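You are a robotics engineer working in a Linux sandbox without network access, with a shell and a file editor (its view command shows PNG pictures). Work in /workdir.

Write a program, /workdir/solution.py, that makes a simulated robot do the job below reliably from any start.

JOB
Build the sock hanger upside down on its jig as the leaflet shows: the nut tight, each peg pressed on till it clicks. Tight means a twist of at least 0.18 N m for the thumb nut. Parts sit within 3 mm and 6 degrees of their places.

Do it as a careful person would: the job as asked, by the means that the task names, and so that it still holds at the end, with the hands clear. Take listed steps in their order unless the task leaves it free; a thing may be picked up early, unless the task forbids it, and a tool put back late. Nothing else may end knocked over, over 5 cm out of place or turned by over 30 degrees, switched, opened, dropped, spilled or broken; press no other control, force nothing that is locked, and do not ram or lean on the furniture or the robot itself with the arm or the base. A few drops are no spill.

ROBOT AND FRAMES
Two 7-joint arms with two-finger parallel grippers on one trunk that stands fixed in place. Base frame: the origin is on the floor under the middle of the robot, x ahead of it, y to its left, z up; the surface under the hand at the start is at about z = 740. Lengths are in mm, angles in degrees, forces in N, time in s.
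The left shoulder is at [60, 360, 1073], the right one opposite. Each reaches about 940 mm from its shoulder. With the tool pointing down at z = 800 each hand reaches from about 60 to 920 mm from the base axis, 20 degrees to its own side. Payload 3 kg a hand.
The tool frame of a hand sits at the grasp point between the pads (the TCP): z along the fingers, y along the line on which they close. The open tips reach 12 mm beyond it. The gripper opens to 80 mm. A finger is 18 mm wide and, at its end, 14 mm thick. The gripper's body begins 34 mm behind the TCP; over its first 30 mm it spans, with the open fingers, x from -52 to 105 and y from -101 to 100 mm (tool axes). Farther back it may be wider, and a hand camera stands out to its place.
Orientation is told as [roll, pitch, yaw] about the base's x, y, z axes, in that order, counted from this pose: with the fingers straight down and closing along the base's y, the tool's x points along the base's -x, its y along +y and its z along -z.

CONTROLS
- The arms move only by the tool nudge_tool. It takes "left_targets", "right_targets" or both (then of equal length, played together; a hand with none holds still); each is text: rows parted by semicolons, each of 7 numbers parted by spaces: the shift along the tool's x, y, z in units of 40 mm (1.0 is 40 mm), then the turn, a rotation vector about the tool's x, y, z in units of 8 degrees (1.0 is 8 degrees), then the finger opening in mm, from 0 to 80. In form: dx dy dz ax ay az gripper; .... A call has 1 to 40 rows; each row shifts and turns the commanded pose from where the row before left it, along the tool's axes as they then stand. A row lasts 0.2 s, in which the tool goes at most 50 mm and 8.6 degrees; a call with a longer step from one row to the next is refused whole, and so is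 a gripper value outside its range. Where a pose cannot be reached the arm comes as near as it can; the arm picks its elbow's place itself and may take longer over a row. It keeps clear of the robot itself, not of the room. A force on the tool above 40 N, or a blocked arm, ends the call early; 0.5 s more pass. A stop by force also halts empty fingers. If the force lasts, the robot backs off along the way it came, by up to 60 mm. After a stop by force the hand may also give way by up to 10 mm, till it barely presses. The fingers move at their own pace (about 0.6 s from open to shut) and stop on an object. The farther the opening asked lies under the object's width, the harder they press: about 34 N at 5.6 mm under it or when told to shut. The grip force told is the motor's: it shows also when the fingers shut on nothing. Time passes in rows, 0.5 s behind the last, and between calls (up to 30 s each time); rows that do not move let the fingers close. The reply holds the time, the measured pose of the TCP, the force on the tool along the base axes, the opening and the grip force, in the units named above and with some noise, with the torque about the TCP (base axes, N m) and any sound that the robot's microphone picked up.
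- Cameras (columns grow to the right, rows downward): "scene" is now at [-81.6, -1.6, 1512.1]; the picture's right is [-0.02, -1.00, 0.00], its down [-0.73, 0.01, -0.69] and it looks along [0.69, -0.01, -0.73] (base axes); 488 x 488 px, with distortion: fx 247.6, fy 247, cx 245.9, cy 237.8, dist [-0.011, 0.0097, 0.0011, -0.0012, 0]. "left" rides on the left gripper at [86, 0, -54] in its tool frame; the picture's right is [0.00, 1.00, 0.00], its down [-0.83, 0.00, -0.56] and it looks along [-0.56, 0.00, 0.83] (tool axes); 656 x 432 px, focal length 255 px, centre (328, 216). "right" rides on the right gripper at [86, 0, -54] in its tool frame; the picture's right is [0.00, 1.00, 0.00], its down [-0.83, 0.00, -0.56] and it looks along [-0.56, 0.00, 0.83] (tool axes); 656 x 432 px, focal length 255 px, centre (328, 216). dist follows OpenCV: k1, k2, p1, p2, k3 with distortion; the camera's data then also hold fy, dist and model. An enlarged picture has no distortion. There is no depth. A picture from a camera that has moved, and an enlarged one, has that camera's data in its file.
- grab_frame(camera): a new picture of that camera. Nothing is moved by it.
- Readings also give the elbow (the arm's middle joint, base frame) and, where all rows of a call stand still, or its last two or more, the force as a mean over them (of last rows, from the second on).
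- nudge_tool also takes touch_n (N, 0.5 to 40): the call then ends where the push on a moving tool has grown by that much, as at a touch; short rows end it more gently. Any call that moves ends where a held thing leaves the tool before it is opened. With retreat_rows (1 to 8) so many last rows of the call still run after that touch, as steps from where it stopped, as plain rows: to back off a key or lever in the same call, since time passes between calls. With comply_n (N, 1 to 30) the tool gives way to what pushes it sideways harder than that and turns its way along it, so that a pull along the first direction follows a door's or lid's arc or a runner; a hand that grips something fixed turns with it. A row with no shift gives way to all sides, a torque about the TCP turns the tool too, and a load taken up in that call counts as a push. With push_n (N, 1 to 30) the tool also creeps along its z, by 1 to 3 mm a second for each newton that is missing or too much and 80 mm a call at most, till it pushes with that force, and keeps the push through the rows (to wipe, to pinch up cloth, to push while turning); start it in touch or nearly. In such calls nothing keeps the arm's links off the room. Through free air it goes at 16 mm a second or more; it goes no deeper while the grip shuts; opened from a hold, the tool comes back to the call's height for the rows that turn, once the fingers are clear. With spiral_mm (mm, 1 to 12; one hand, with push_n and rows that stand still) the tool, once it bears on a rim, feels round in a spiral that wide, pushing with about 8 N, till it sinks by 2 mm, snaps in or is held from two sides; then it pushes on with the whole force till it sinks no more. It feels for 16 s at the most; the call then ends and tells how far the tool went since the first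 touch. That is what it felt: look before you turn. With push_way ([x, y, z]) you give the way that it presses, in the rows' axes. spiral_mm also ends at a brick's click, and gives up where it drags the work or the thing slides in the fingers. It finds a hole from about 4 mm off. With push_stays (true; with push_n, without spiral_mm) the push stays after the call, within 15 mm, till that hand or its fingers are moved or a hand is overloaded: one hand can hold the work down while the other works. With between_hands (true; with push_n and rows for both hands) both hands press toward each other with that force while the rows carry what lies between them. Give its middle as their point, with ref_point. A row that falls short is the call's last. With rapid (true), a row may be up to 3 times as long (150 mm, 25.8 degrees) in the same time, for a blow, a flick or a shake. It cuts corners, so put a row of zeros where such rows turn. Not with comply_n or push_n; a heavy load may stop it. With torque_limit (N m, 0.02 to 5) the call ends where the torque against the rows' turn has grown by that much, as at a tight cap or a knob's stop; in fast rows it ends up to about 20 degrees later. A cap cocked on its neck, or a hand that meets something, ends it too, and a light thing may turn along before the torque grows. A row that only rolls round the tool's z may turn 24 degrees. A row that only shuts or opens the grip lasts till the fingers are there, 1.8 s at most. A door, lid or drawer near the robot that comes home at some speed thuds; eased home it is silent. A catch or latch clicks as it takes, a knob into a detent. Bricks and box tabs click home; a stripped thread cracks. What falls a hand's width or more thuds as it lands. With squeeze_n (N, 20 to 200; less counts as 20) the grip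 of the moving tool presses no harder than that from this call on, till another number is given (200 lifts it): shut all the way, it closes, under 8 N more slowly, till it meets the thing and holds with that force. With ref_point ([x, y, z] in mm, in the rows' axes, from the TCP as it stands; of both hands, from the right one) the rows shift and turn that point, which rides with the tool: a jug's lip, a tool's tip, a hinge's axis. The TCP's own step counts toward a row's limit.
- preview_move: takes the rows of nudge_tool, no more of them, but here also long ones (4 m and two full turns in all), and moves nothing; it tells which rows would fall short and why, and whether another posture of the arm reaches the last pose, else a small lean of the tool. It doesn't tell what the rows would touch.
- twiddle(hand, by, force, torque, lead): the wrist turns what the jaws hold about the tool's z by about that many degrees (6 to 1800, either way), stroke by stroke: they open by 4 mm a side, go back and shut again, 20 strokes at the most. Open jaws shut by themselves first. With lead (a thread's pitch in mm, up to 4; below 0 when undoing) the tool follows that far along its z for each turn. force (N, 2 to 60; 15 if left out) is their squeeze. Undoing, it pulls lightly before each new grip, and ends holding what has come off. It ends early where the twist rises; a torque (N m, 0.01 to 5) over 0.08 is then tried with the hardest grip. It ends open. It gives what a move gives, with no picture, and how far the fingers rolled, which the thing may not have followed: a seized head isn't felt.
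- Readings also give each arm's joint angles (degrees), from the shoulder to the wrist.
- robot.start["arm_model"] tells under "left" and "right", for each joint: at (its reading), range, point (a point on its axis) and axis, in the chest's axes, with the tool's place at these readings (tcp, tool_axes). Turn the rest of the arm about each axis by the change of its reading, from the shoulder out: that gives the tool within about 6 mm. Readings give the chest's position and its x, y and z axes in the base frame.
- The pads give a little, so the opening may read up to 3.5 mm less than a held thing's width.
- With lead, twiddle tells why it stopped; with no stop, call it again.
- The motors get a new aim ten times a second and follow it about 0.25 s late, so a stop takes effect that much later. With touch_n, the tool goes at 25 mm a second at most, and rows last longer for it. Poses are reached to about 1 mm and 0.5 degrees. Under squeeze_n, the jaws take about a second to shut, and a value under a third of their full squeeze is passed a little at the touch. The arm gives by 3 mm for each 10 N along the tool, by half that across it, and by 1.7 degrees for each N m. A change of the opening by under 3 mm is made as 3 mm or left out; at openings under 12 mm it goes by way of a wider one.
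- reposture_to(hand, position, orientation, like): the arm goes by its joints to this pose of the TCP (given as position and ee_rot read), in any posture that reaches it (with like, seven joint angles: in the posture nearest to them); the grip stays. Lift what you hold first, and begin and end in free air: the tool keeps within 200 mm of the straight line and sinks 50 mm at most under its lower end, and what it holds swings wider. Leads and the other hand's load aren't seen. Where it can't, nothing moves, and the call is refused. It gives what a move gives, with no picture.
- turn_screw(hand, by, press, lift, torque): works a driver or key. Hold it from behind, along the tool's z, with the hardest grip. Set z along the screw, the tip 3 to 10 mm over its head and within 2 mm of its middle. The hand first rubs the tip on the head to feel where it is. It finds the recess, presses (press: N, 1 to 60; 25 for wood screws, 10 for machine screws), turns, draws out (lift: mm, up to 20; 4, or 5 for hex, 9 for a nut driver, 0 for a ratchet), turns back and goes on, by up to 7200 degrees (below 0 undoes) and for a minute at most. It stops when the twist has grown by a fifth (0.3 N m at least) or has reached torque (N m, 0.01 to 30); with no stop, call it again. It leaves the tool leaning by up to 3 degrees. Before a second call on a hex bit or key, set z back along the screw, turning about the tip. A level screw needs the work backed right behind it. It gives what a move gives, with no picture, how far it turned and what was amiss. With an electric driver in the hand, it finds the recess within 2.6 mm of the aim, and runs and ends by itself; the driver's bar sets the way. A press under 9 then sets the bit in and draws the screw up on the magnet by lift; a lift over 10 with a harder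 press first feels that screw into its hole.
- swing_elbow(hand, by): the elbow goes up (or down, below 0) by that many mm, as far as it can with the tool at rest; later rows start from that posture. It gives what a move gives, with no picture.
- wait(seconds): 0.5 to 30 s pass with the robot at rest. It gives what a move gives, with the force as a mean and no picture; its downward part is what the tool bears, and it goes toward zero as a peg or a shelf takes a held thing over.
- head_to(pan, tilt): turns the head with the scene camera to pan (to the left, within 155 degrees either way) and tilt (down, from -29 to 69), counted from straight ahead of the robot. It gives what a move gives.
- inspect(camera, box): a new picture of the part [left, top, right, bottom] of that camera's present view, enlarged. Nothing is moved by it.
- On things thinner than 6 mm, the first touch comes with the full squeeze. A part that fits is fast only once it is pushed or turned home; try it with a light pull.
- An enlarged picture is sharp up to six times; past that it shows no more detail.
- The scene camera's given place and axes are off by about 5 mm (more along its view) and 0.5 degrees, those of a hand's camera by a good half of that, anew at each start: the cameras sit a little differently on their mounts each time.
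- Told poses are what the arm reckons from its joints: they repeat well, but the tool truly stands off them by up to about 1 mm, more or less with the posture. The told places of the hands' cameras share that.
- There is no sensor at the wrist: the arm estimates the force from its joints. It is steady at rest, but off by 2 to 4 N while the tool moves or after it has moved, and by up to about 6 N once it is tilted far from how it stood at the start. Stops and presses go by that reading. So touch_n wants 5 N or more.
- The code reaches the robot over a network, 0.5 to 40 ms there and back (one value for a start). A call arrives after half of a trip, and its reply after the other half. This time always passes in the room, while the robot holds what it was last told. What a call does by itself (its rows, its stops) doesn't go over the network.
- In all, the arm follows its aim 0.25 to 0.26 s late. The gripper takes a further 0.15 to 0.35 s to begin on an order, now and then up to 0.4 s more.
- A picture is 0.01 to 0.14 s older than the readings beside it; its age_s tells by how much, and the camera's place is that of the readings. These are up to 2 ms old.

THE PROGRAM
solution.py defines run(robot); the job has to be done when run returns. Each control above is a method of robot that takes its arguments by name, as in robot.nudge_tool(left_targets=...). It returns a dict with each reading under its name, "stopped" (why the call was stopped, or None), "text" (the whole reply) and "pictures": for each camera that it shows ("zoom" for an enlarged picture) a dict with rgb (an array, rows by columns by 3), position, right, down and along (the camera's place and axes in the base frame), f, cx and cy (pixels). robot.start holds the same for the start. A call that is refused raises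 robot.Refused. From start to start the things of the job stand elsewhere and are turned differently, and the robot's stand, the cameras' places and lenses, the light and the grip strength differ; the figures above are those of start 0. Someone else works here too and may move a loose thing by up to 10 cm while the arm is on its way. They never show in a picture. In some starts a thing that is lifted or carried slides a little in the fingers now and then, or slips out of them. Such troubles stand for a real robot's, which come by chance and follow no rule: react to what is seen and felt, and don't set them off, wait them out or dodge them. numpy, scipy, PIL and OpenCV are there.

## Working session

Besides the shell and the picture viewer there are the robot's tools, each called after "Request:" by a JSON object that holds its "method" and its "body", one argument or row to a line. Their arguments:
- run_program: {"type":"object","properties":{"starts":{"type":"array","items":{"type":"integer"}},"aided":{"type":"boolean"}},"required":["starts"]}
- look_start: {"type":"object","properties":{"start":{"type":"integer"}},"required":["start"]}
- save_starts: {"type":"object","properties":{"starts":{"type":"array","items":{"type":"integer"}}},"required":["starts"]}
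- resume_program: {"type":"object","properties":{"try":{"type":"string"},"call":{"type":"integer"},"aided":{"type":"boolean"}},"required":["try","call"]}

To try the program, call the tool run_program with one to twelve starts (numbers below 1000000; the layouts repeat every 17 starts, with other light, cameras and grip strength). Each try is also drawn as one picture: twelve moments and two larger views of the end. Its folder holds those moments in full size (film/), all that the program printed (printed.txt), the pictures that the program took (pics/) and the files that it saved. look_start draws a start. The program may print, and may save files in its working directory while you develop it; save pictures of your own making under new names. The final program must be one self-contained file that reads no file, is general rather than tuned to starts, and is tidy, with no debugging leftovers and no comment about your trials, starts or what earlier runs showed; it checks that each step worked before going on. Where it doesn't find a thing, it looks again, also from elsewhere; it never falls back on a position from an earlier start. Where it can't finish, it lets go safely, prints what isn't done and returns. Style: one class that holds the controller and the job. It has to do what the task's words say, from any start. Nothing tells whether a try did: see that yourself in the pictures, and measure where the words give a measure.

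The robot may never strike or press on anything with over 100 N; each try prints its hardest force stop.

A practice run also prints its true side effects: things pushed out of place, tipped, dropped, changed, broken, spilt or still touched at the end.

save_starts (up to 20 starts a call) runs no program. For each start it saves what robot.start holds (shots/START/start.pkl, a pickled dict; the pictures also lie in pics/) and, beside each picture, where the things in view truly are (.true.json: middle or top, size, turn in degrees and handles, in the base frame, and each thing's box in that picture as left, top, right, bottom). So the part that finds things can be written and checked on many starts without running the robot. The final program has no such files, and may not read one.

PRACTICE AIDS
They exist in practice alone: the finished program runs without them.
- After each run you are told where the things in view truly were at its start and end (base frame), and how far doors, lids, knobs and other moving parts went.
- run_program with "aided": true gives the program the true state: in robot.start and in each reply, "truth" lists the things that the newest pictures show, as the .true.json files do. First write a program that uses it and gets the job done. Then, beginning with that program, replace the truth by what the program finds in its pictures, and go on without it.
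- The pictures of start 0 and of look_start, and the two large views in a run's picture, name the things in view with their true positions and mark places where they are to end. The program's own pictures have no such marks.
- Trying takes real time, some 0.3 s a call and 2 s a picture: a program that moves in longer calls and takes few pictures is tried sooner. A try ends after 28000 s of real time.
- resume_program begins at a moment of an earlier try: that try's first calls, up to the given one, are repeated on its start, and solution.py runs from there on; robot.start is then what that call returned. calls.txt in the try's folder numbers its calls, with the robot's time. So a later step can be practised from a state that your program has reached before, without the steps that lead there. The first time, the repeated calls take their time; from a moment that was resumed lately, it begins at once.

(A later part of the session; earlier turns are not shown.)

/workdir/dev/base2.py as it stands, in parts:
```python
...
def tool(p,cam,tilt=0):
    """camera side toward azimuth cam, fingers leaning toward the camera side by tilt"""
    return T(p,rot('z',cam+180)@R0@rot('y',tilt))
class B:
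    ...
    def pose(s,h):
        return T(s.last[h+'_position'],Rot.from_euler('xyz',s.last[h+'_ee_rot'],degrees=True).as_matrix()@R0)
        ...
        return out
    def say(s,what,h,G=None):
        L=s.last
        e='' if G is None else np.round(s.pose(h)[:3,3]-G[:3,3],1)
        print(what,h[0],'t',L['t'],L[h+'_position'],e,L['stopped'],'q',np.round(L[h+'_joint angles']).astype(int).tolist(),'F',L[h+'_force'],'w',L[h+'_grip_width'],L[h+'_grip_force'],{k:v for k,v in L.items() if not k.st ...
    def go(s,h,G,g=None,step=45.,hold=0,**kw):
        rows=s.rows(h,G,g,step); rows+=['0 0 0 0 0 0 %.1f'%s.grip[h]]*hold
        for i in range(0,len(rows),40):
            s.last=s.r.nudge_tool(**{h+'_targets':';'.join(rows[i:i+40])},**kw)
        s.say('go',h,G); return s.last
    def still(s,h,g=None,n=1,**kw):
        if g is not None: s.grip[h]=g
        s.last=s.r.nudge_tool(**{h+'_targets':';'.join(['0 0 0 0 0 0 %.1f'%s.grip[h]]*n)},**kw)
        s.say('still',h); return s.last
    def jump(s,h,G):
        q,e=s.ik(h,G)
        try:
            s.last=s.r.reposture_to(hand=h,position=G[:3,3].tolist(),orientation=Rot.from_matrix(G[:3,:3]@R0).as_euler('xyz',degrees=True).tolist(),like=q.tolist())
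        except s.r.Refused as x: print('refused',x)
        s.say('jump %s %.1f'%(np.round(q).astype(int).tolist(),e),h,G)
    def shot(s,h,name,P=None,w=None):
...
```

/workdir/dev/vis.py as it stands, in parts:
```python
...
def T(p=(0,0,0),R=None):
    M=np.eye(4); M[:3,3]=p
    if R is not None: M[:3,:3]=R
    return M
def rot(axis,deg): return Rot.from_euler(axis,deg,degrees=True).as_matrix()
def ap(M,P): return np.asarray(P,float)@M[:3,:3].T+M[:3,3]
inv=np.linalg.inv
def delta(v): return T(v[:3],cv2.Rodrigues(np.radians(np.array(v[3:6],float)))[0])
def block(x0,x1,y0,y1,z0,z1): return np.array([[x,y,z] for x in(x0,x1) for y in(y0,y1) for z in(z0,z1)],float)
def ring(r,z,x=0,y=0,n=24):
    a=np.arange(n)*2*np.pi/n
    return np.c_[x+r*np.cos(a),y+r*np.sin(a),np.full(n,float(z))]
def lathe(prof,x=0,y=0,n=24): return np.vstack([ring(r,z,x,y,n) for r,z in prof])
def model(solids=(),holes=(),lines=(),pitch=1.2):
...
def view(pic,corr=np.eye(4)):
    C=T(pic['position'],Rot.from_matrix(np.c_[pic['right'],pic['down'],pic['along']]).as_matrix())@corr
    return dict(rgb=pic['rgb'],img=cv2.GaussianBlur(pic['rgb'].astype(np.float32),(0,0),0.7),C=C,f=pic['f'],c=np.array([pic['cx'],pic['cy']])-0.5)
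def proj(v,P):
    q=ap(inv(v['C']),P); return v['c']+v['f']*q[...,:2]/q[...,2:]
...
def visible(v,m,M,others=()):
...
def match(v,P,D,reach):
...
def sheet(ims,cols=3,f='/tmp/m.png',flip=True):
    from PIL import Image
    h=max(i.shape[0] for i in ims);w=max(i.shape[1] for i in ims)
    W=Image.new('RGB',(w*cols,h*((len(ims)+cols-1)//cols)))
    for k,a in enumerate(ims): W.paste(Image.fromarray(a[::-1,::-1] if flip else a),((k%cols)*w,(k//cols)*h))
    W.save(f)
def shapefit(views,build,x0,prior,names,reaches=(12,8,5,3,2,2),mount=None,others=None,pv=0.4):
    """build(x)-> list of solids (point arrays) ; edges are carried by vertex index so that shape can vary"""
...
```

View /tmp/m.png

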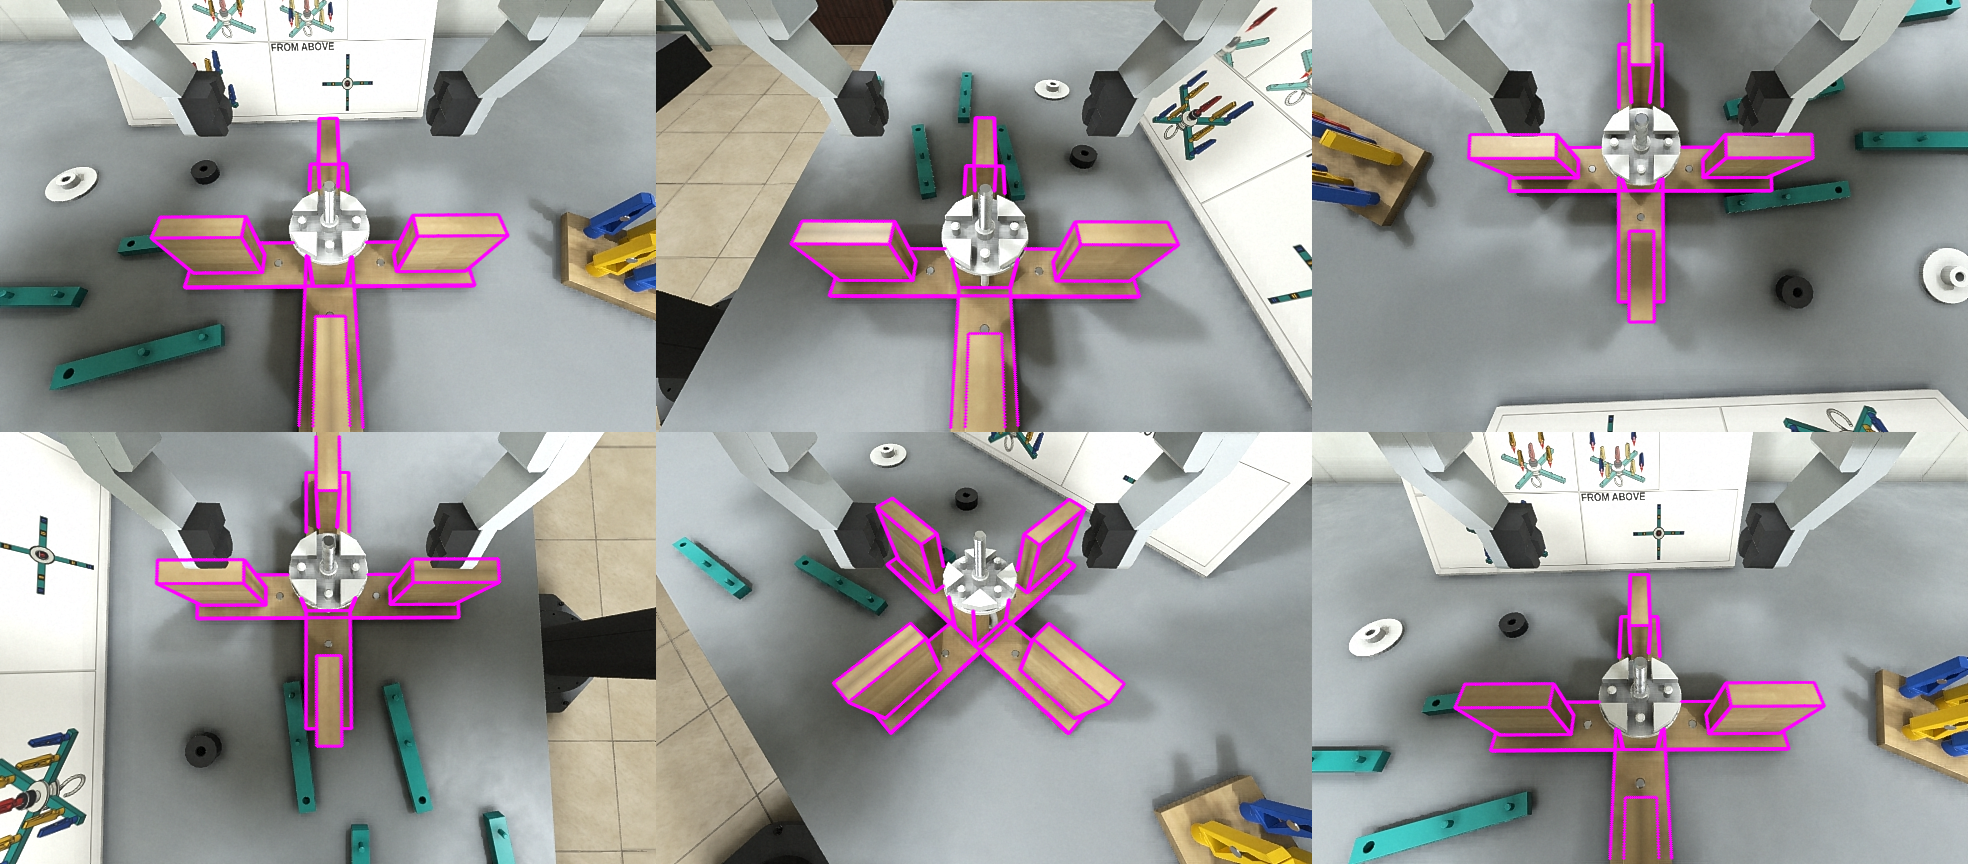

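```bash
cd /workdir; cat > /tmp/a.py <<'E'
import sys; sys.path.insert(0,'/workdir/dev')
from vis import *
import pickle,glob,json
from PIL import Image
np.set_printoptions(suppress=True,linewidth=200)
L=pickle.load(open('runs/007_start0/log.pkl','rb'))
corr=delta([.79,-1.28,1.08,.06,-.02,.14])@delta([0.32,-0.04,-0.51,0.16,-0.15,-0.03])
Ms=[inv(l['tool'])@view(l['pic'],corr)['C'] for l in L[4:10]]
MR=T(np.mean([m[:3,3] for m in Ms],0),Rot.from_matrix([m[:3,:3] for m in Ms]).mean().as_matrix())
def lines(w,th=9.5,zb=9.4,zt=-5.7,xb=-8.8):
    h=w/2;o=[]
    for s in(1,-1):
        o+=[((8.8,s*(h+th),-4.5),(8.8,s*(h+th),6),(1,0,0)),((8.8,s*(h+2.5),zb),(8.8,s*(h+8),zb),(1,0,0)),((xb,s*(h+3),zt),(xb,s*(h+8.5),zt),(0,0,-1))]
    return model(lines=o,pitch=.4)['e']
def cal(V,M,x0,sig):
    x=np.array(x0,float)
    for reach in(30,15,6,3,2):
        e=lines(80,*x[6:]); ms=[]
        for v in V:
            v=dict(v,C=M@delta(x[:6])); uv=proj(v,e[:,:3]); i=np.flatnonzero((uv>1).all(1)&(uv<[654,430]).all(1)); ms.append((i,)+match(v,e[i,:3],e[i,3:6],reach))
        def f(y):
            e=lines(80,*y[6:])
            return np.r_[np.concatenate([((proj(dict(v,C=M@delta(y[:6])),e[i,:3])-t)*n).sum(1)*w for v,(i,t,n,w) in zip(V,ms)]),(y-x0)/sig]
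        r=least_squares(f,x,loss='soft_l1');x=r.x
    print(x.round(2),np.abs(r.fun).mean()); return M@delta(x[:6]),x
_,x=cal([view(z) for z in L[2]['zoom']],MR,[0]*6+[9.5,9.4,-5.7,-8.8],[.001]*6+[2,2,.001,2])
ML0=inv(L[0]['tool'])@view(L[0]['pic'])['C']
ML,_=cal([view(z) for z in L[0]['zoom']],ML0,[0]*6+list(x[6:]),[2,2,2,.2,.2,.2]+[.001]*4)
corrL=inv(ML0)@ML; print(ML.round(3))
pickle.dump((corr,corrL),open('/tmp/corr.pkl','wb'))
def load(run,n):
    p=json.load(open(f'runs/{run}/pics/{n}.json')); p['rgb']=np.array(Image.open(f'runs/{run}/pics/{n}.png').convert('RGB')); return p
fix=[.1]*3+[.02]*3
V=[view(l['pic'],corr) for l in L[4:10]]
names='r0 r1 rw rz b1 bw bz tx ty'.split()
x0=[62,126,9,815.5,132,22,746,18,22]
def build(x):
    p=dict(zip(names,x)); S=[]
    for k in range(4):
        M=T([775.2,-20.6,0],rot('z',90*k))
        S.append(ap(M,block(p['r0'],p['r1'],-p['rw'],p['rw'],p['bz'],p['rz'])))
        if k<2: S.append(ap(M,block(-p['b1'],p['b1'],-p['bw'],p['bw'],740,p['bz'])))
    S.append(ap(M,block(-p['tx'],p['tx'],-p['ty'],p['ty'],p['bz'],812)))
    return S,[]
hub=model([lathe([(29,812),(29,822)],775.2,-20.6)])
x,ims=shapefit(V,build,x0,[3]*len(x0),names,reaches=(4,3,2,2,1.5),mount=fix,pv=.05,others=[[(hub,np.eye(4))]]*7)
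out=[]
V=[view(load('003_start0',n),corrL) for n in('034_zoom','037_zoom')]
names='x y yaw hx hr s1 s2 sr sh t w L'.split()
x0=[607,252,-80,-50,3.5,5,51,2.7,8,10,8,61]
def build(x):
    p=dict(zip(names,x)); M=T([p['x'],p['y'],740],rot('z',p['yaw']))
    S=[block(-p['L'],p['L'],-p['w'],p['w'],0,p['t'])]+[lathe([(p['sr'],p['t']),(p['sr'],p['t']+p['sh']-.7),(p['sr']-.7,p['t']+p['sh'])],s,0,16) for s in(p['s1'],p['s2'])]
    return [ap(M,s) for s in S],[ap(M,ring(p['hr'],p['t'],p['hx']))]
out+=shapefit(V,build,x0,[2]*len(x0),names,mount=fix)[1]
V=[view(load('003_start0','041_zoom'),corrL)]
names='x y R t br h hr'.split(); x0=[881,286,26.5,3.5,9.5,12,5]
def build(x):
    p=dict(zip(names,x)); M=T([p['x'],p['y'],740])
    return [ap(M,lathe([(p['R'],0),(p['R'],p['t'])],n=40)),ap(M,lathe([(p['br'],p['t']),(p['br'],p['h'])]))],[ap(M,ring(p['hr'],p['h']))]
out+=shapefit(V,build,x0,[2]*len(x0),names,mount=fix)[1]
V=[view(load('003_start0','046_zoom'),corrL)]
names='x y R h hr'.split(); x0=[895,129,14.3,12,4.3]
def build(x):
    p=dict(zip(names,x)); M=T([p['x'],p['y'],740])
    return [ap(M,lathe([(p['R'],0),(p['R'],p['h'])]))],[ap(M,ring(p['hr'],p['h']))]
out+=shapefit(V,build,x0,[2]*len(x0),names,mount=fix)[1]
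V=[view(load('003_start0',n),corr) for n in('022_zoom','026_zoom','029_zoom')]
names='x y yaw z0 cr ch a0 a1 h1 a2 h2 w'.split(); x0=[738,-315,-117,750,6.3,10,9,5.3,53,3.5,58,6]
def build(x):
    p=dict(zip(names,x)); S=[]
    for d in(-30,0,30):
        M=T([p['x'],p['y'],p['z0']],rot('z',p['yaw']))@T([d,0,0])
        S+=[ap(M,lathe([(p['cr'],0),(p['cr'],p['ch'])])),ap(M,[(s*a,t*p['w'],z) for a,z in((p['a0'],p['ch']),(p['a1'],p['h1']),(p['a2'],p['h2'])) for s in(1,-1) for t in(1,-1)])]
    return S,[]
out+=shapefit(V,build,x0,[2]*len(x0),names,mount=fix)[1]
sheet(out+ims[:2])
E
time python3 /tmp/a.py
```

```text
[ 0.    0.    0.   -0.    0.   -0.    9.62  9.56 -5.7  -8.84] 0.710406673296545
[-0.79 -9.73  6.1  -6.23 -0.03 -0.12  9.62  9.56 -5.7  -8.84] 1.0077049936474844
[[ -0.     -0.76   -0.65   90.896]
 [  1.      0.001  -0.002   0.071]
 [  0.002  -0.65    0.76  -42.284]
 [  0.      0.      0.      1.   ]]
{'r0': 62.29, 'r1': 126.13, 'rw': 8.9, 'rz': 815.7, 'b1': 130.22, 'bw': 22.01, 'bz': 748.56, 'tx': 14.88, 'ty': 21.97}
mount [-0.07  0.02 -0.03 -0.    0.02 -0.09] views [ 0.  -0.   0.  -0.   0.  -0.   0.  -0.1 -0.  -0.   0.1  0.   0.  -0.1  0.  -0.  -0.  -0. ] med 0.21291969782775153
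{'x': 607.17, 'y': 250.96, 'yaw': -80.3, 'hx': -49.97, 'hr': 3.37, 's1': 5.22, 's2': 50.23, 'sr': 2.15, 'sh': 12.41, 't': 6.33, 'w': 5.39, 'L': 60.4}
mount [ 0. -0.  0.  0.  0.  0.] views [ 0.   0.1  0.  -0.  -0.1  0. ] med 0.03519352472368851
{'x': 880.27, 'y': 286.49, 'R': 26.85, 't': 3.23, 'br': 9.48, 'h': 11.74, 'hr': 3.87}
mount [-0.  0.  0. -0. -0. -0.] views [ 0. -0.  0.] med 0.0
{'x': 894.7, 'y': 129.24, 'R': 13.56, 'h': 11.43, 'hr': 4.45}
mount [-0.  0. -0. -0. -0. -0.] views [ 0. -0.  0.] med 0.0
{'x': 738.06, 'y': -315.56, 'yaw': -117.08, 'z0': 750.61, 'cr': 6.6, 'ch': 9.09, 'a0': 9.35, 'a1': 5.3, 'h1': 53.0, 'a2': 4.49, 'h2': 55.85, 'w': 5.65}
mount [-0.    0.    0.01  0.   -0.   -0.01] views [ 0.1 -0.2  0.  -0.2  0.  -0.2  0.1  0.3  0.2] med 0.3069143466146125
real	0m9.119s
user	0m13.896s
sys	0m0.132s
```

View /tmp/m.png

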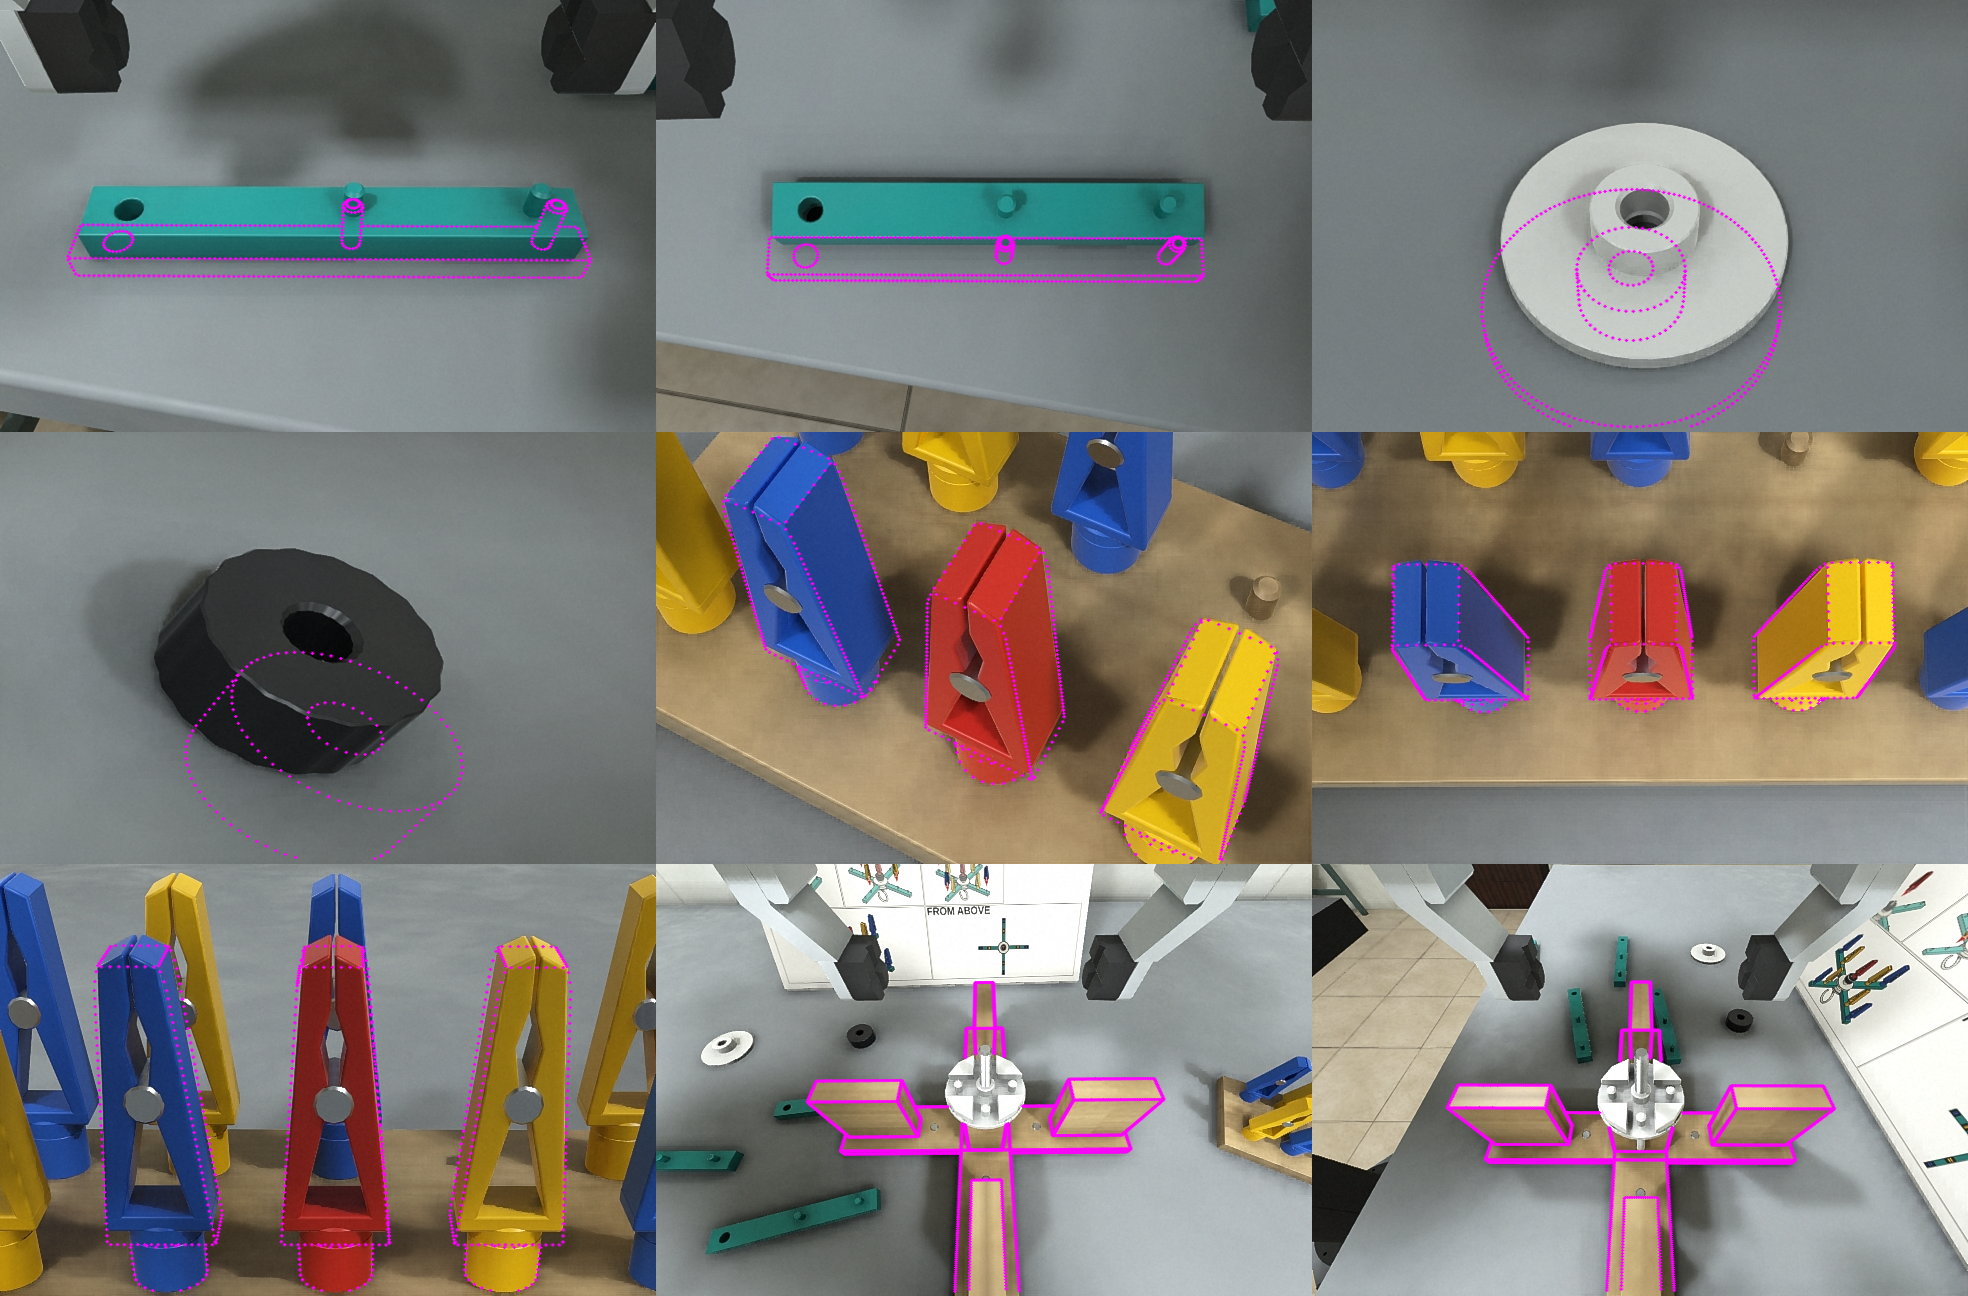

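```bash
cd /workdir; cat >> dev/vis.py <<'E'
def normals(v,P,D):
    uv=proj(v,P); t=proj(v,P+0.1*D)-uv; t/=np.linalg.norm(t,axis=1)[:,None]+1e-9
    return uv,t[:,::-1]*[1,-1]
def shift(v,P,D,reach):
    uv,n=normals(v,P,D); step=max(1.,reach/20)
    im=cv2.GaussianBlur(v['img'],(0,0),step*0.7)
    gx,gy=[cv2.Sobel(im,cv2.CV_32F,a,1-a)/8*step for a in(1,0)]
    s=np.arange(-20,21)*step; s=s[abs(s)<=reach]; S=np.stack(np.meshgrid(s,s),-1).reshape(-1,2)
    k=slice(None,None,max(1,len(P)//200))
    g=(uv[k,None]+S).astype(np.float32)
    a,b=[cv2.remap(x,g[...,0],g[...,1],cv2.INTER_LINEAR) for x in(gx,gy)]
    r=np.linalg.norm(a*n[k,None,:1]+b*n[k,None,1:],axis=2)
    sc=np.sqrt(r.clip(0,40)).mean(0)*(1-0.15*(S**2).sum(1)/reach**2)
    return uv+S[sc.argmax()],n,np.ones(len(P))
def fit(items,pose,sigma,search):
    sigma=np.array(sigma,float)+1e-6; x=np.zeros(6)
    for it,mm in enumerate((search,2.,1.2,.7,.5,.4)):
        M=pose@delta(x); obs=[]
        for v,m,others in items:
            e=m['e'][visible(v,m,M,others)]
            if len(e)<10: continue
            P=ap(M,e[:,:3]); D=e[:,3:6]@M[:3,:3].T
            px=v['f']/np.median(ap(inv(v['C']),P)[:,2])
            obs.append((v,e[:,:3],max(.6,.25*mm*px) if it else 50.)+(match if it else shift)(v,P,D,max(2.,mm*px)))
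        if not obs: return pose,0
        def res(x): return np.concatenate([((proj(v,ap(pose@delta(x),P))-t)*n).sum(1) for v,P,c,t,n,w in obs])
        w=np.concatenate([o[5] for o in obs]); c=np.concatenate([np.full(len(o[1]),o[2]) for o in obs])
        for _ in range(4):
            r=res(x); J=np.array([(res(x+d)-r)/.01 for d in np.eye(6)*.01]).T
            W=w/(1+(r/c)**2)/(3. if it else 30.)**2
            x=x-np.linalg.solve(J.T@(J*W[:,None])+np.diag(sigma**-2),J.T@(W*r)+x/sigma**2)
    return pose@delta(x),float(np.mean(w*(abs(r)<2*c)))
def padlines(w,th=9.6,zb=9.55,zt=-5.7,xb=-8.8):
    h=w/2;o=[]
    for s in(1,-1):
        o+=[((8.8,s*(h+th),-4.5),(8.8,s*(h+th),6),(1,0,0)),((8.8,s*(h+2.5),zb),(8.8,s*(h+8),zb),(1,0,0)),((xb,s*(h+3),zt),(xb,s*(h+8.5),zt),(0,0,-1))]
    return o
def calib(zooms,M0,w):
    I=inv(M0); m=model(lines=[(ap(I,a),ap(I,b),I[:3,:3]@n) for a,b,n in padlines(w)],pitch=.3)
    X,q=fit([(dict(view(z),C=np.eye(4)),m,()) for z in zooms],np.eye(4),[2,2,2,.2,.2,.2],5)
    return M0@inv(X),q
E
python3 - <<'E'
s=open('/tmp/a.py').read()
a=s.index('def lines(');b=s.index("pickle.dump((corr")
s=s[:a]+'''MR0=inv(L[2]['tool'])@view(L[2]['pic'])['C']
M,q=calib(L[2]['zoom'],MR0,80); print(q,(inv(MR)@M).round(4))
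ML0=inv(L[0]['tool'])@view(L[0]['pic'])['C']
ML,q=calib(L[0]['zoom'],ML0,80); corrL=inv(ML0)@ML; print(q,corrL.round(4))
'''+s[b:]
a=s.index("V=[view(l['pic'],corr) for l in L[4:10]]\nnames");b=s.index("out=[]")
s=s[:a]+s[b:]
s=s.replace("x0=[738,-315,-117,750,6.3,10,9,5.3,53,3.5,58,6]","x0=[738,-315.5,-117,750.4,6.5,11.5,8.8,4.9,54.5,.8,58,6]").replace("out+=shapefit(V,build,x0,[2]*len(x0),names,mount=fix)[1]\nsheet(out+ims[:2])","out+=shapefit(V,build,x0,[1]*len(x0),names,mount=fix,reaches=(5,4,3,2,2))[1]\nsheet(out)")
open('/tmp/a.py','w').write(s)
E
python3 /tmp/a.py
```

```text
1.0 [[ 1.      0.0026  0.0033 -0.4718]
 [-0.0027  1.      0.0041 -0.3766]
 [-0.0033 -0.0041  1.      0.2105]
 [ 0.      0.      0.      1.    ]]
0.9929577708244324 [[ 1.      0.003   0.0012  1.4523]
 [-0.003   1.     -0.0009 -1.5773]
 [-0.0012  0.0009  1.     -3.2003]
 [ 0.      0.      0.      1.    ]]
{'x': 606.91, 'y': 252.53, 'yaw': -80.21, 'hx': -50.14, 'hr': 3.56, 's1': 5.0, 's2': 49.04, 'sr': 2.43, 'sh': 8.27, 't': 9.53, 'w': 7.91, 'L': 60.9}
mount [-0. -0.  0.  0. -0.  0.] views [ 0.2  0.2 -0.  -0.2 -0.3  0.1] med 0.1306592199515434
{'x': 882.09, 'y': 286.67, 'R': 27.51, 't': 0.04, 'br': 10.21, 'h': 8.12, 'hr': 4.58}
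mount [-0. -0.  0. -0. -0.  0.] views [-0. -0. -0.] med 0.15041729015010885
{'x': 894.65, 'y': 129.65, 'R': 15.12, 'h': 11.4, 'hr': 4.83}
mount [-0.  0. -0. -0. -0. -0.] views [ 0. -0.  0.] med 0.3762826363176859
{'x': 738.03, 'y': -315.55, 'yaw': -117.1, 'z0': 750.63, 'cr': 6.58, 'ch': 11.97, 'a0': 9.06, 'a1': 4.48, 'h1': 55.69, 'a2': 1.0, 'h2': 57.42, 'w': 5.68}
mount [-0.   -0.    0.01 -0.   -0.   -0.  ] views [ 0.1 -0.2 -0.  -0.2  0.  -0.2  0.1  0.2  0.2] med 0.3147776473875789
```

View /tmp/m.png

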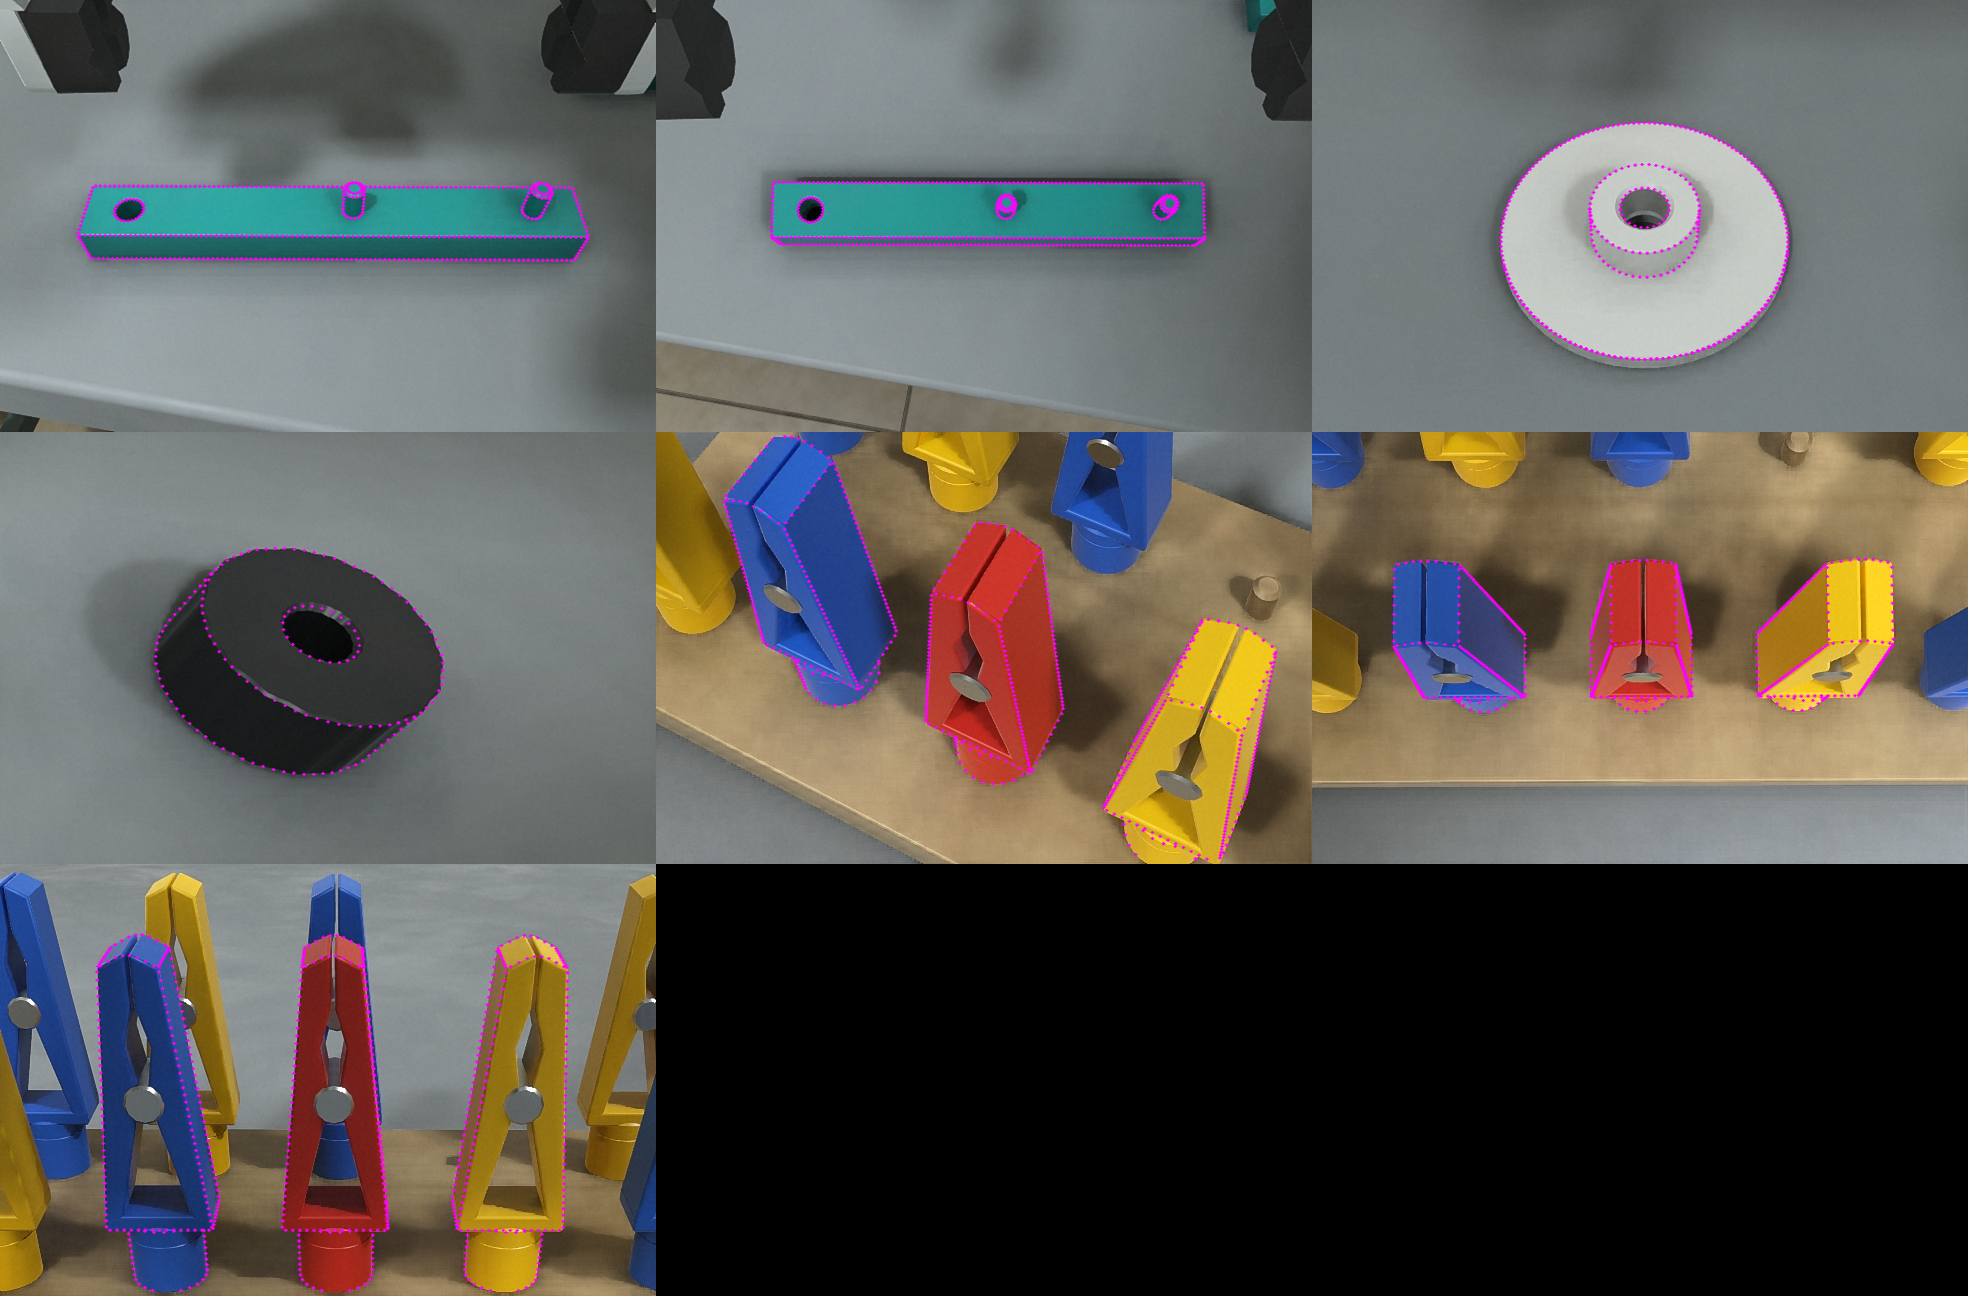

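```bash
cd /workdir; cat dev/base2.py > solution.py; cat >> solution.py <<'E'
def ap(M,P): return np.asarray(P,float)@M[:3,:3].T+M[:3,3]
def up(G,d): return T([0,0,d])@G
def run(robot):
    b=B(robot); h='left'
    A=T([606.9,252.5,740],rot('z',-80.2))
    g=tool([-25,0,13],180)
    G=A@g
    b.jump(h,up(G,200)); b.go(h,up(G,25),g=32)
    for i in range(3): b.go(h,up(G,25))
    b.go(h,G,step=5,touch_n=8)
    b.go(h,G)
    r=b.still(h,0); print(r['text'][-400:])
    b.still(h,0,n=3)
    b.go(h,up(G,60)); b.shot(h,'held',ap(up(A,60),[-30,0,5]),200)
    b.go(h,up(G,200))
    P=T([775.2,-20.4,815.5],rot('z',180))@T([69,0,0])
    G=P@g
    b.jump(h,up(G,150))
    b.go(h,up(G,50),hold=2); b.shot(h,'hover',[775,-20,830],260)
    b.go(h,up(G,13),step=10)
    for i in range(3): b.go(h,up(G,13))
    b.shot(h,'low',[765,-20,830],200)
    r=b.go(h,up(G,-3),step=2,touch_n=6); print(r['text'][-600:])
    b.shot(h,'down',[765,-20,830],200)
    b.still(h,32,n=3)
    b.go(h,up(G,60))
    b.shot(h,'after',[745,-20,830],260)
E
sed -i "s/^    def say(s,what,h,G=None):/    def say(s,what,h,G=None):/" solution.py
```

```text
(no output)
```

Request:
{"method": "run_program", "body": {
  "starts": [0],
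  "aided": true
}}

```text
start 0: the program ran to its end; ended at 27 s after 30 calls; force stops 0; side effects: none; picture: runs/008_start0/film.png
truly, at the start (base frame, mm): hanger arm middle [607.0, 252.0, 749.0], turned -80.0 degrees; hanger arm middle [699.0, 127.0, 749.0], turned -76.0 degrees; hanger arm middle [746.0, 263.0, 749.0], turned -90.0 degrees; hanger arm middle [803.0, 126.0, 749.0], turned -82.0 degrees; clamp disc middle [881.0, 286.0, 746.0], turned -101.0 degrees; yellow hanger peg middle [765.0, -262.0, 779.0], turned -117.0 degrees; blue hanger peg middle [777.0, -335.0, 779.0], turned -117.0 degrees; yellow hanger peg middle [724.0, -342.0, 779.0], turned -117.0 degrees; blue hanger peg middle [805.0, -282.0, 779.0], turned -117.0 degrees; yellow hanger peg middle [750.0, -389.0, 779.0], turned -117.0 degrees; blue hanger peg middle [752.0, -288.0, 779.0], turned -117.0 degrees; yellow hanger peg middle [791.0, -308.0, 779.0], turned -117.0 degrees; blue hanger peg middle [711.0, -369.0, 779.0], turned -117.0 degrees; thumb nut middle [895.0, 129.0, 746.0], turned -77.0 degrees; red hanger peg middle [738.0, -315.0, 779.0], turned -117.0 degrees; hanger hub middle [775.0, -20.0, 806.0], turned -90.0 degrees
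truly, at the end (base frame, mm): hanger arm middle [706.0, -20.0, 825.0], turned 180.0 degrees; hanger arm middle [699.0, 127.0, 749.0], turned -76.0 degrees; hanger arm middle [746.0, 263.0, 749.0], turned -90.0 degrees; hanger arm middle [803.0, 126.0, 749.0], turned -82.0 degrees; clamp disc middle [881.0, 286.0, 746.0], turned -101.0 degrees; yellow hanger peg middle [765.0, -262.0, 779.0], turned -117.0 degrees; blue hanger peg middle [777.0, -335.0, 779.0], turned -117.0 degrees; yellow hanger peg middle [724.0, -342.0, 779.0], turned -117.0 degrees; blue hanger peg middle [805.0, -282.0, 779.0], turned -117.0 degrees; yellow hanger peg middle [750.0, -389.0, 779.0], turned -117.0 degrees; blue hanger peg middle [752.0, -288.0, 779.0], turned -117.0 degrees; yellow hanger peg middle [791.0, -308.0, 779.0], turned -117.0 degrees; blue hanger peg middle [711.0, -369.0, 779.0], turned -117.0 degrees; thumb nut middle [895.0, 129.0, 746.0], turned -77.0 degrees; red hanger peg middle [738.0, -315.0, 779.0], turned -117.0 degrees; hanger hub middle [775.0, -20.0, 806.0], turned -90.0 degrees
ion: [-0.2, 0.1, 1073.0]
chest axes: [[1.0, 0.0, 0.0], [0.0, 1.0, 0.0], [0.0, 0.0, 1.0]]
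head pan, tilt: [-1.1, 46.7]
still l t 11.3 [602.9, 277.2, 752.9]  None q [10, 34, -1, 125, 1, 21, -72] F [0.4, -1.6, 2.4] w 15.0 34.1 {}
go l t 12.2 [602.5, 277.1, 812.8] [-0.1 -0.  -0.2] None q [10, 26, -1, 127, 1, 28, -72] F [0.8, -2.0, 3.0] w 15.0 34.2 {}
go l t 13.7 [603.3, 277.6, 953.2] [0.7 0.5 0.2] None q [9, 9, 0, 126, 1, 45, -72] F [0.2, -0.6, 1.3] w 15.0 34.0 {}
jump [29, 49, 1, 58, 0, 73, -150] 0.0 l t 16.3 [730.7, -21.1, 978.3] [-0.5 -0.7 -0.2] None q [29, 49, 1, 58, 0, 73, -150] F [-0.8, 0.0, 2.8] w 15.0 34.3 {}
go l t 17.9 [731.6, -19.2, 878.4] [ 0.4  1.2 -0.1] None q [28, 54, 2, 63, -1, 62, -150] F [0.3, -1.8, 2.3] w 15.0 34.2 {}
go l t 19.3 [731.7, -20.4, 841.2] [ 0.5 -0.  -0.3] None q [28, 57, 2, 63, -2, 59, -150] F [2.0, -1.1, 2.3] w 15.0 34.1 {}
go l t 20.0 [730.7, -20.6, 841.7] [-0.5 -0.2  0.2] None q [29, 58, 2, 63, -2, 60, -149] F [3.1, 0.6, 1.3] w 15.0 33.8 {}
go l t 20.8 [731.8, -20.6, 841.7] [ 0.6 -0.2  0.2] None q [28, 58, 2, 63, -2, 60, -150] F [2.2, -0.7, 1.1] w 15.0 34.3 {}
go l t 21.5 [730.5, -20.7, 841.9] [-0.7 -0.3  0.4] None q [28, 58, 2, 63, -2, 60, -150] F [1.4, -0.9, 0.7] w 15.0 33.9 {}
go l t 24.3 [732.1, -20.2, 828.2] [0.9 0.2 2.7] stopped in row 9 (left hand): the force on the tool changed by as much as was asked; the commanded pose now lies on the row's line, as far along as the tool got q [28, 59, 2, 62, -2, 59, -150] F [0.1, -2.7, 1.2] w 15.0 34.1 {'stopped in row 9 (left hand)': "the force on the tool changed by as much as was asked; the commanded pose now lies on the row's line, as far along as the tool got"}
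3.3]
right_ee_rot: [0.0, 0.0, 0.0]
right_force: [-0.7, 0.5, 0.3]
right_wrist_torque: [-0.2, -0.19, -0.06]
right_grip_width: 80.0
right_grip_force: 0.0
right_joint angles: [4.1, -10.7, 3.9, 130.3, 0.8, 60.3, 7.6]
right_elbow: [81.9, -353.0, 1399.1]
left joints allow a turn about the tool's z of: [70.0, -290.0]
chest position: [-0.2, 0.1, 1073.0]
chest axes: [[1.0, 0.0, 0.0], [0.0, 1.0, 0.0], [0.0, 0.0, 1.0]]
head pan, tilt: [-1.1, 46.7]
stopped in row 9 (left hand): the force on the tool changed by as much as was asked; the commanded pose now lies on the row's line, as far along as the tool got
still l t 25.7 [732.1, -20.2, 828.2]  None q [28, 59, 2, 62, -2, 59, -150] F [0.3, -2.7, 0.9] w 32.1 0.0 {}
go l t 26.6 [730.8, -20.5, 888.9] [-0.4 -0.1  0.4] None q [28, 53, 3, 64, -2, 63, -150] F [-0.9, -0.7, 0.6] w 32.1 0.0 {}
```

```bash
cd /workdir; head -9 runs/008_start0/printed.txt | cut -c1-200; cat > dev/logsheet.py <<'E'
import sys,pickle; sys.path.insert(0,'/workdir/dev')
from vis import sheet
import glob
L=pickle.load(open(glob.glob(f'/workdir/runs/{sys.argv[1]}*/log.pkl')[0],'rb'))
sel=[int(a) for a in sys.argv[2:]] or range(len(L))
sheet([(L[i]['zoom'][0] if L[i]['zoom'] else L[i]['pic'])['rgb'] for i in sel])
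print([L[i]['name'] for i in sel])
E
python3 dev/logsheet.py 008 1 2 4
```

```text
jump [12, 9, -3, 126, 1, 45, -72] 0.0 l t 3.0 [602.5, 277.9, 953.4] [-0.1  0.8  0.4] None q [9, 9, 0, 126, 0, 45, -72] F [0.0, -3.5, 2.2] w 80.0 0.1 {}
go l t 4.5 [603.2, 277.0, 777.4] [ 0.6 -0.1 -0.6] None q [10, 31, -1, 126, 1, 24, -72] F [1.7, -1.8, 1.8] w 32.5 0.0 {}
go l t 5.3 [602.3, 277.1, 778.3] [-0.3 -0.   0.3] None q [10, 30, -1, 126, 1, 23, -72] F [1.4, -2.5, 2.9] w 32.5 0.0 {}
go l t 6.0 [603.0, 277.2, 778.0] [0.4 0.1 0. ] None q [10, 30, -1, 126, 1, 24, -73] F [0.5, -1.5, 4.7] w 32.5 0.1 {}
go l t 6.8 [602.9, 277.4, 777.9] [ 0.3  0.3 -0.1] None q [10, 30, -1, 126, 2, 23, -73] F [-0.2, -2.7, 3.8] w 32.5 0.0 {}
go l t 8.3 [601.5, 277.0, 752.9] [-1.1 -0.1 -0.1] None q [10, 34, -1, 125, 1, 21, -72] F [0.2, -2.2, 2.5] w 32.5 0.1 {}
go l t 9.0 [602.9, 277.2, 752.9] [ 0.3  0.1 -0.1] None q [10, 34, -1, 125, 1, 21, -72] F [0.7, -1.7, 2.3] w 32.5 0.1 {}
still l t 10.2 [602.9, 277.2, 752.9]  None q [10, 34, -1, 125, 1, 21, -72] F [0.7, -1.7, 2.2] w 15.2 34.2 {}
e: [-0.32, -0.56, 3.39]
['hover', 'low', 'after']
```

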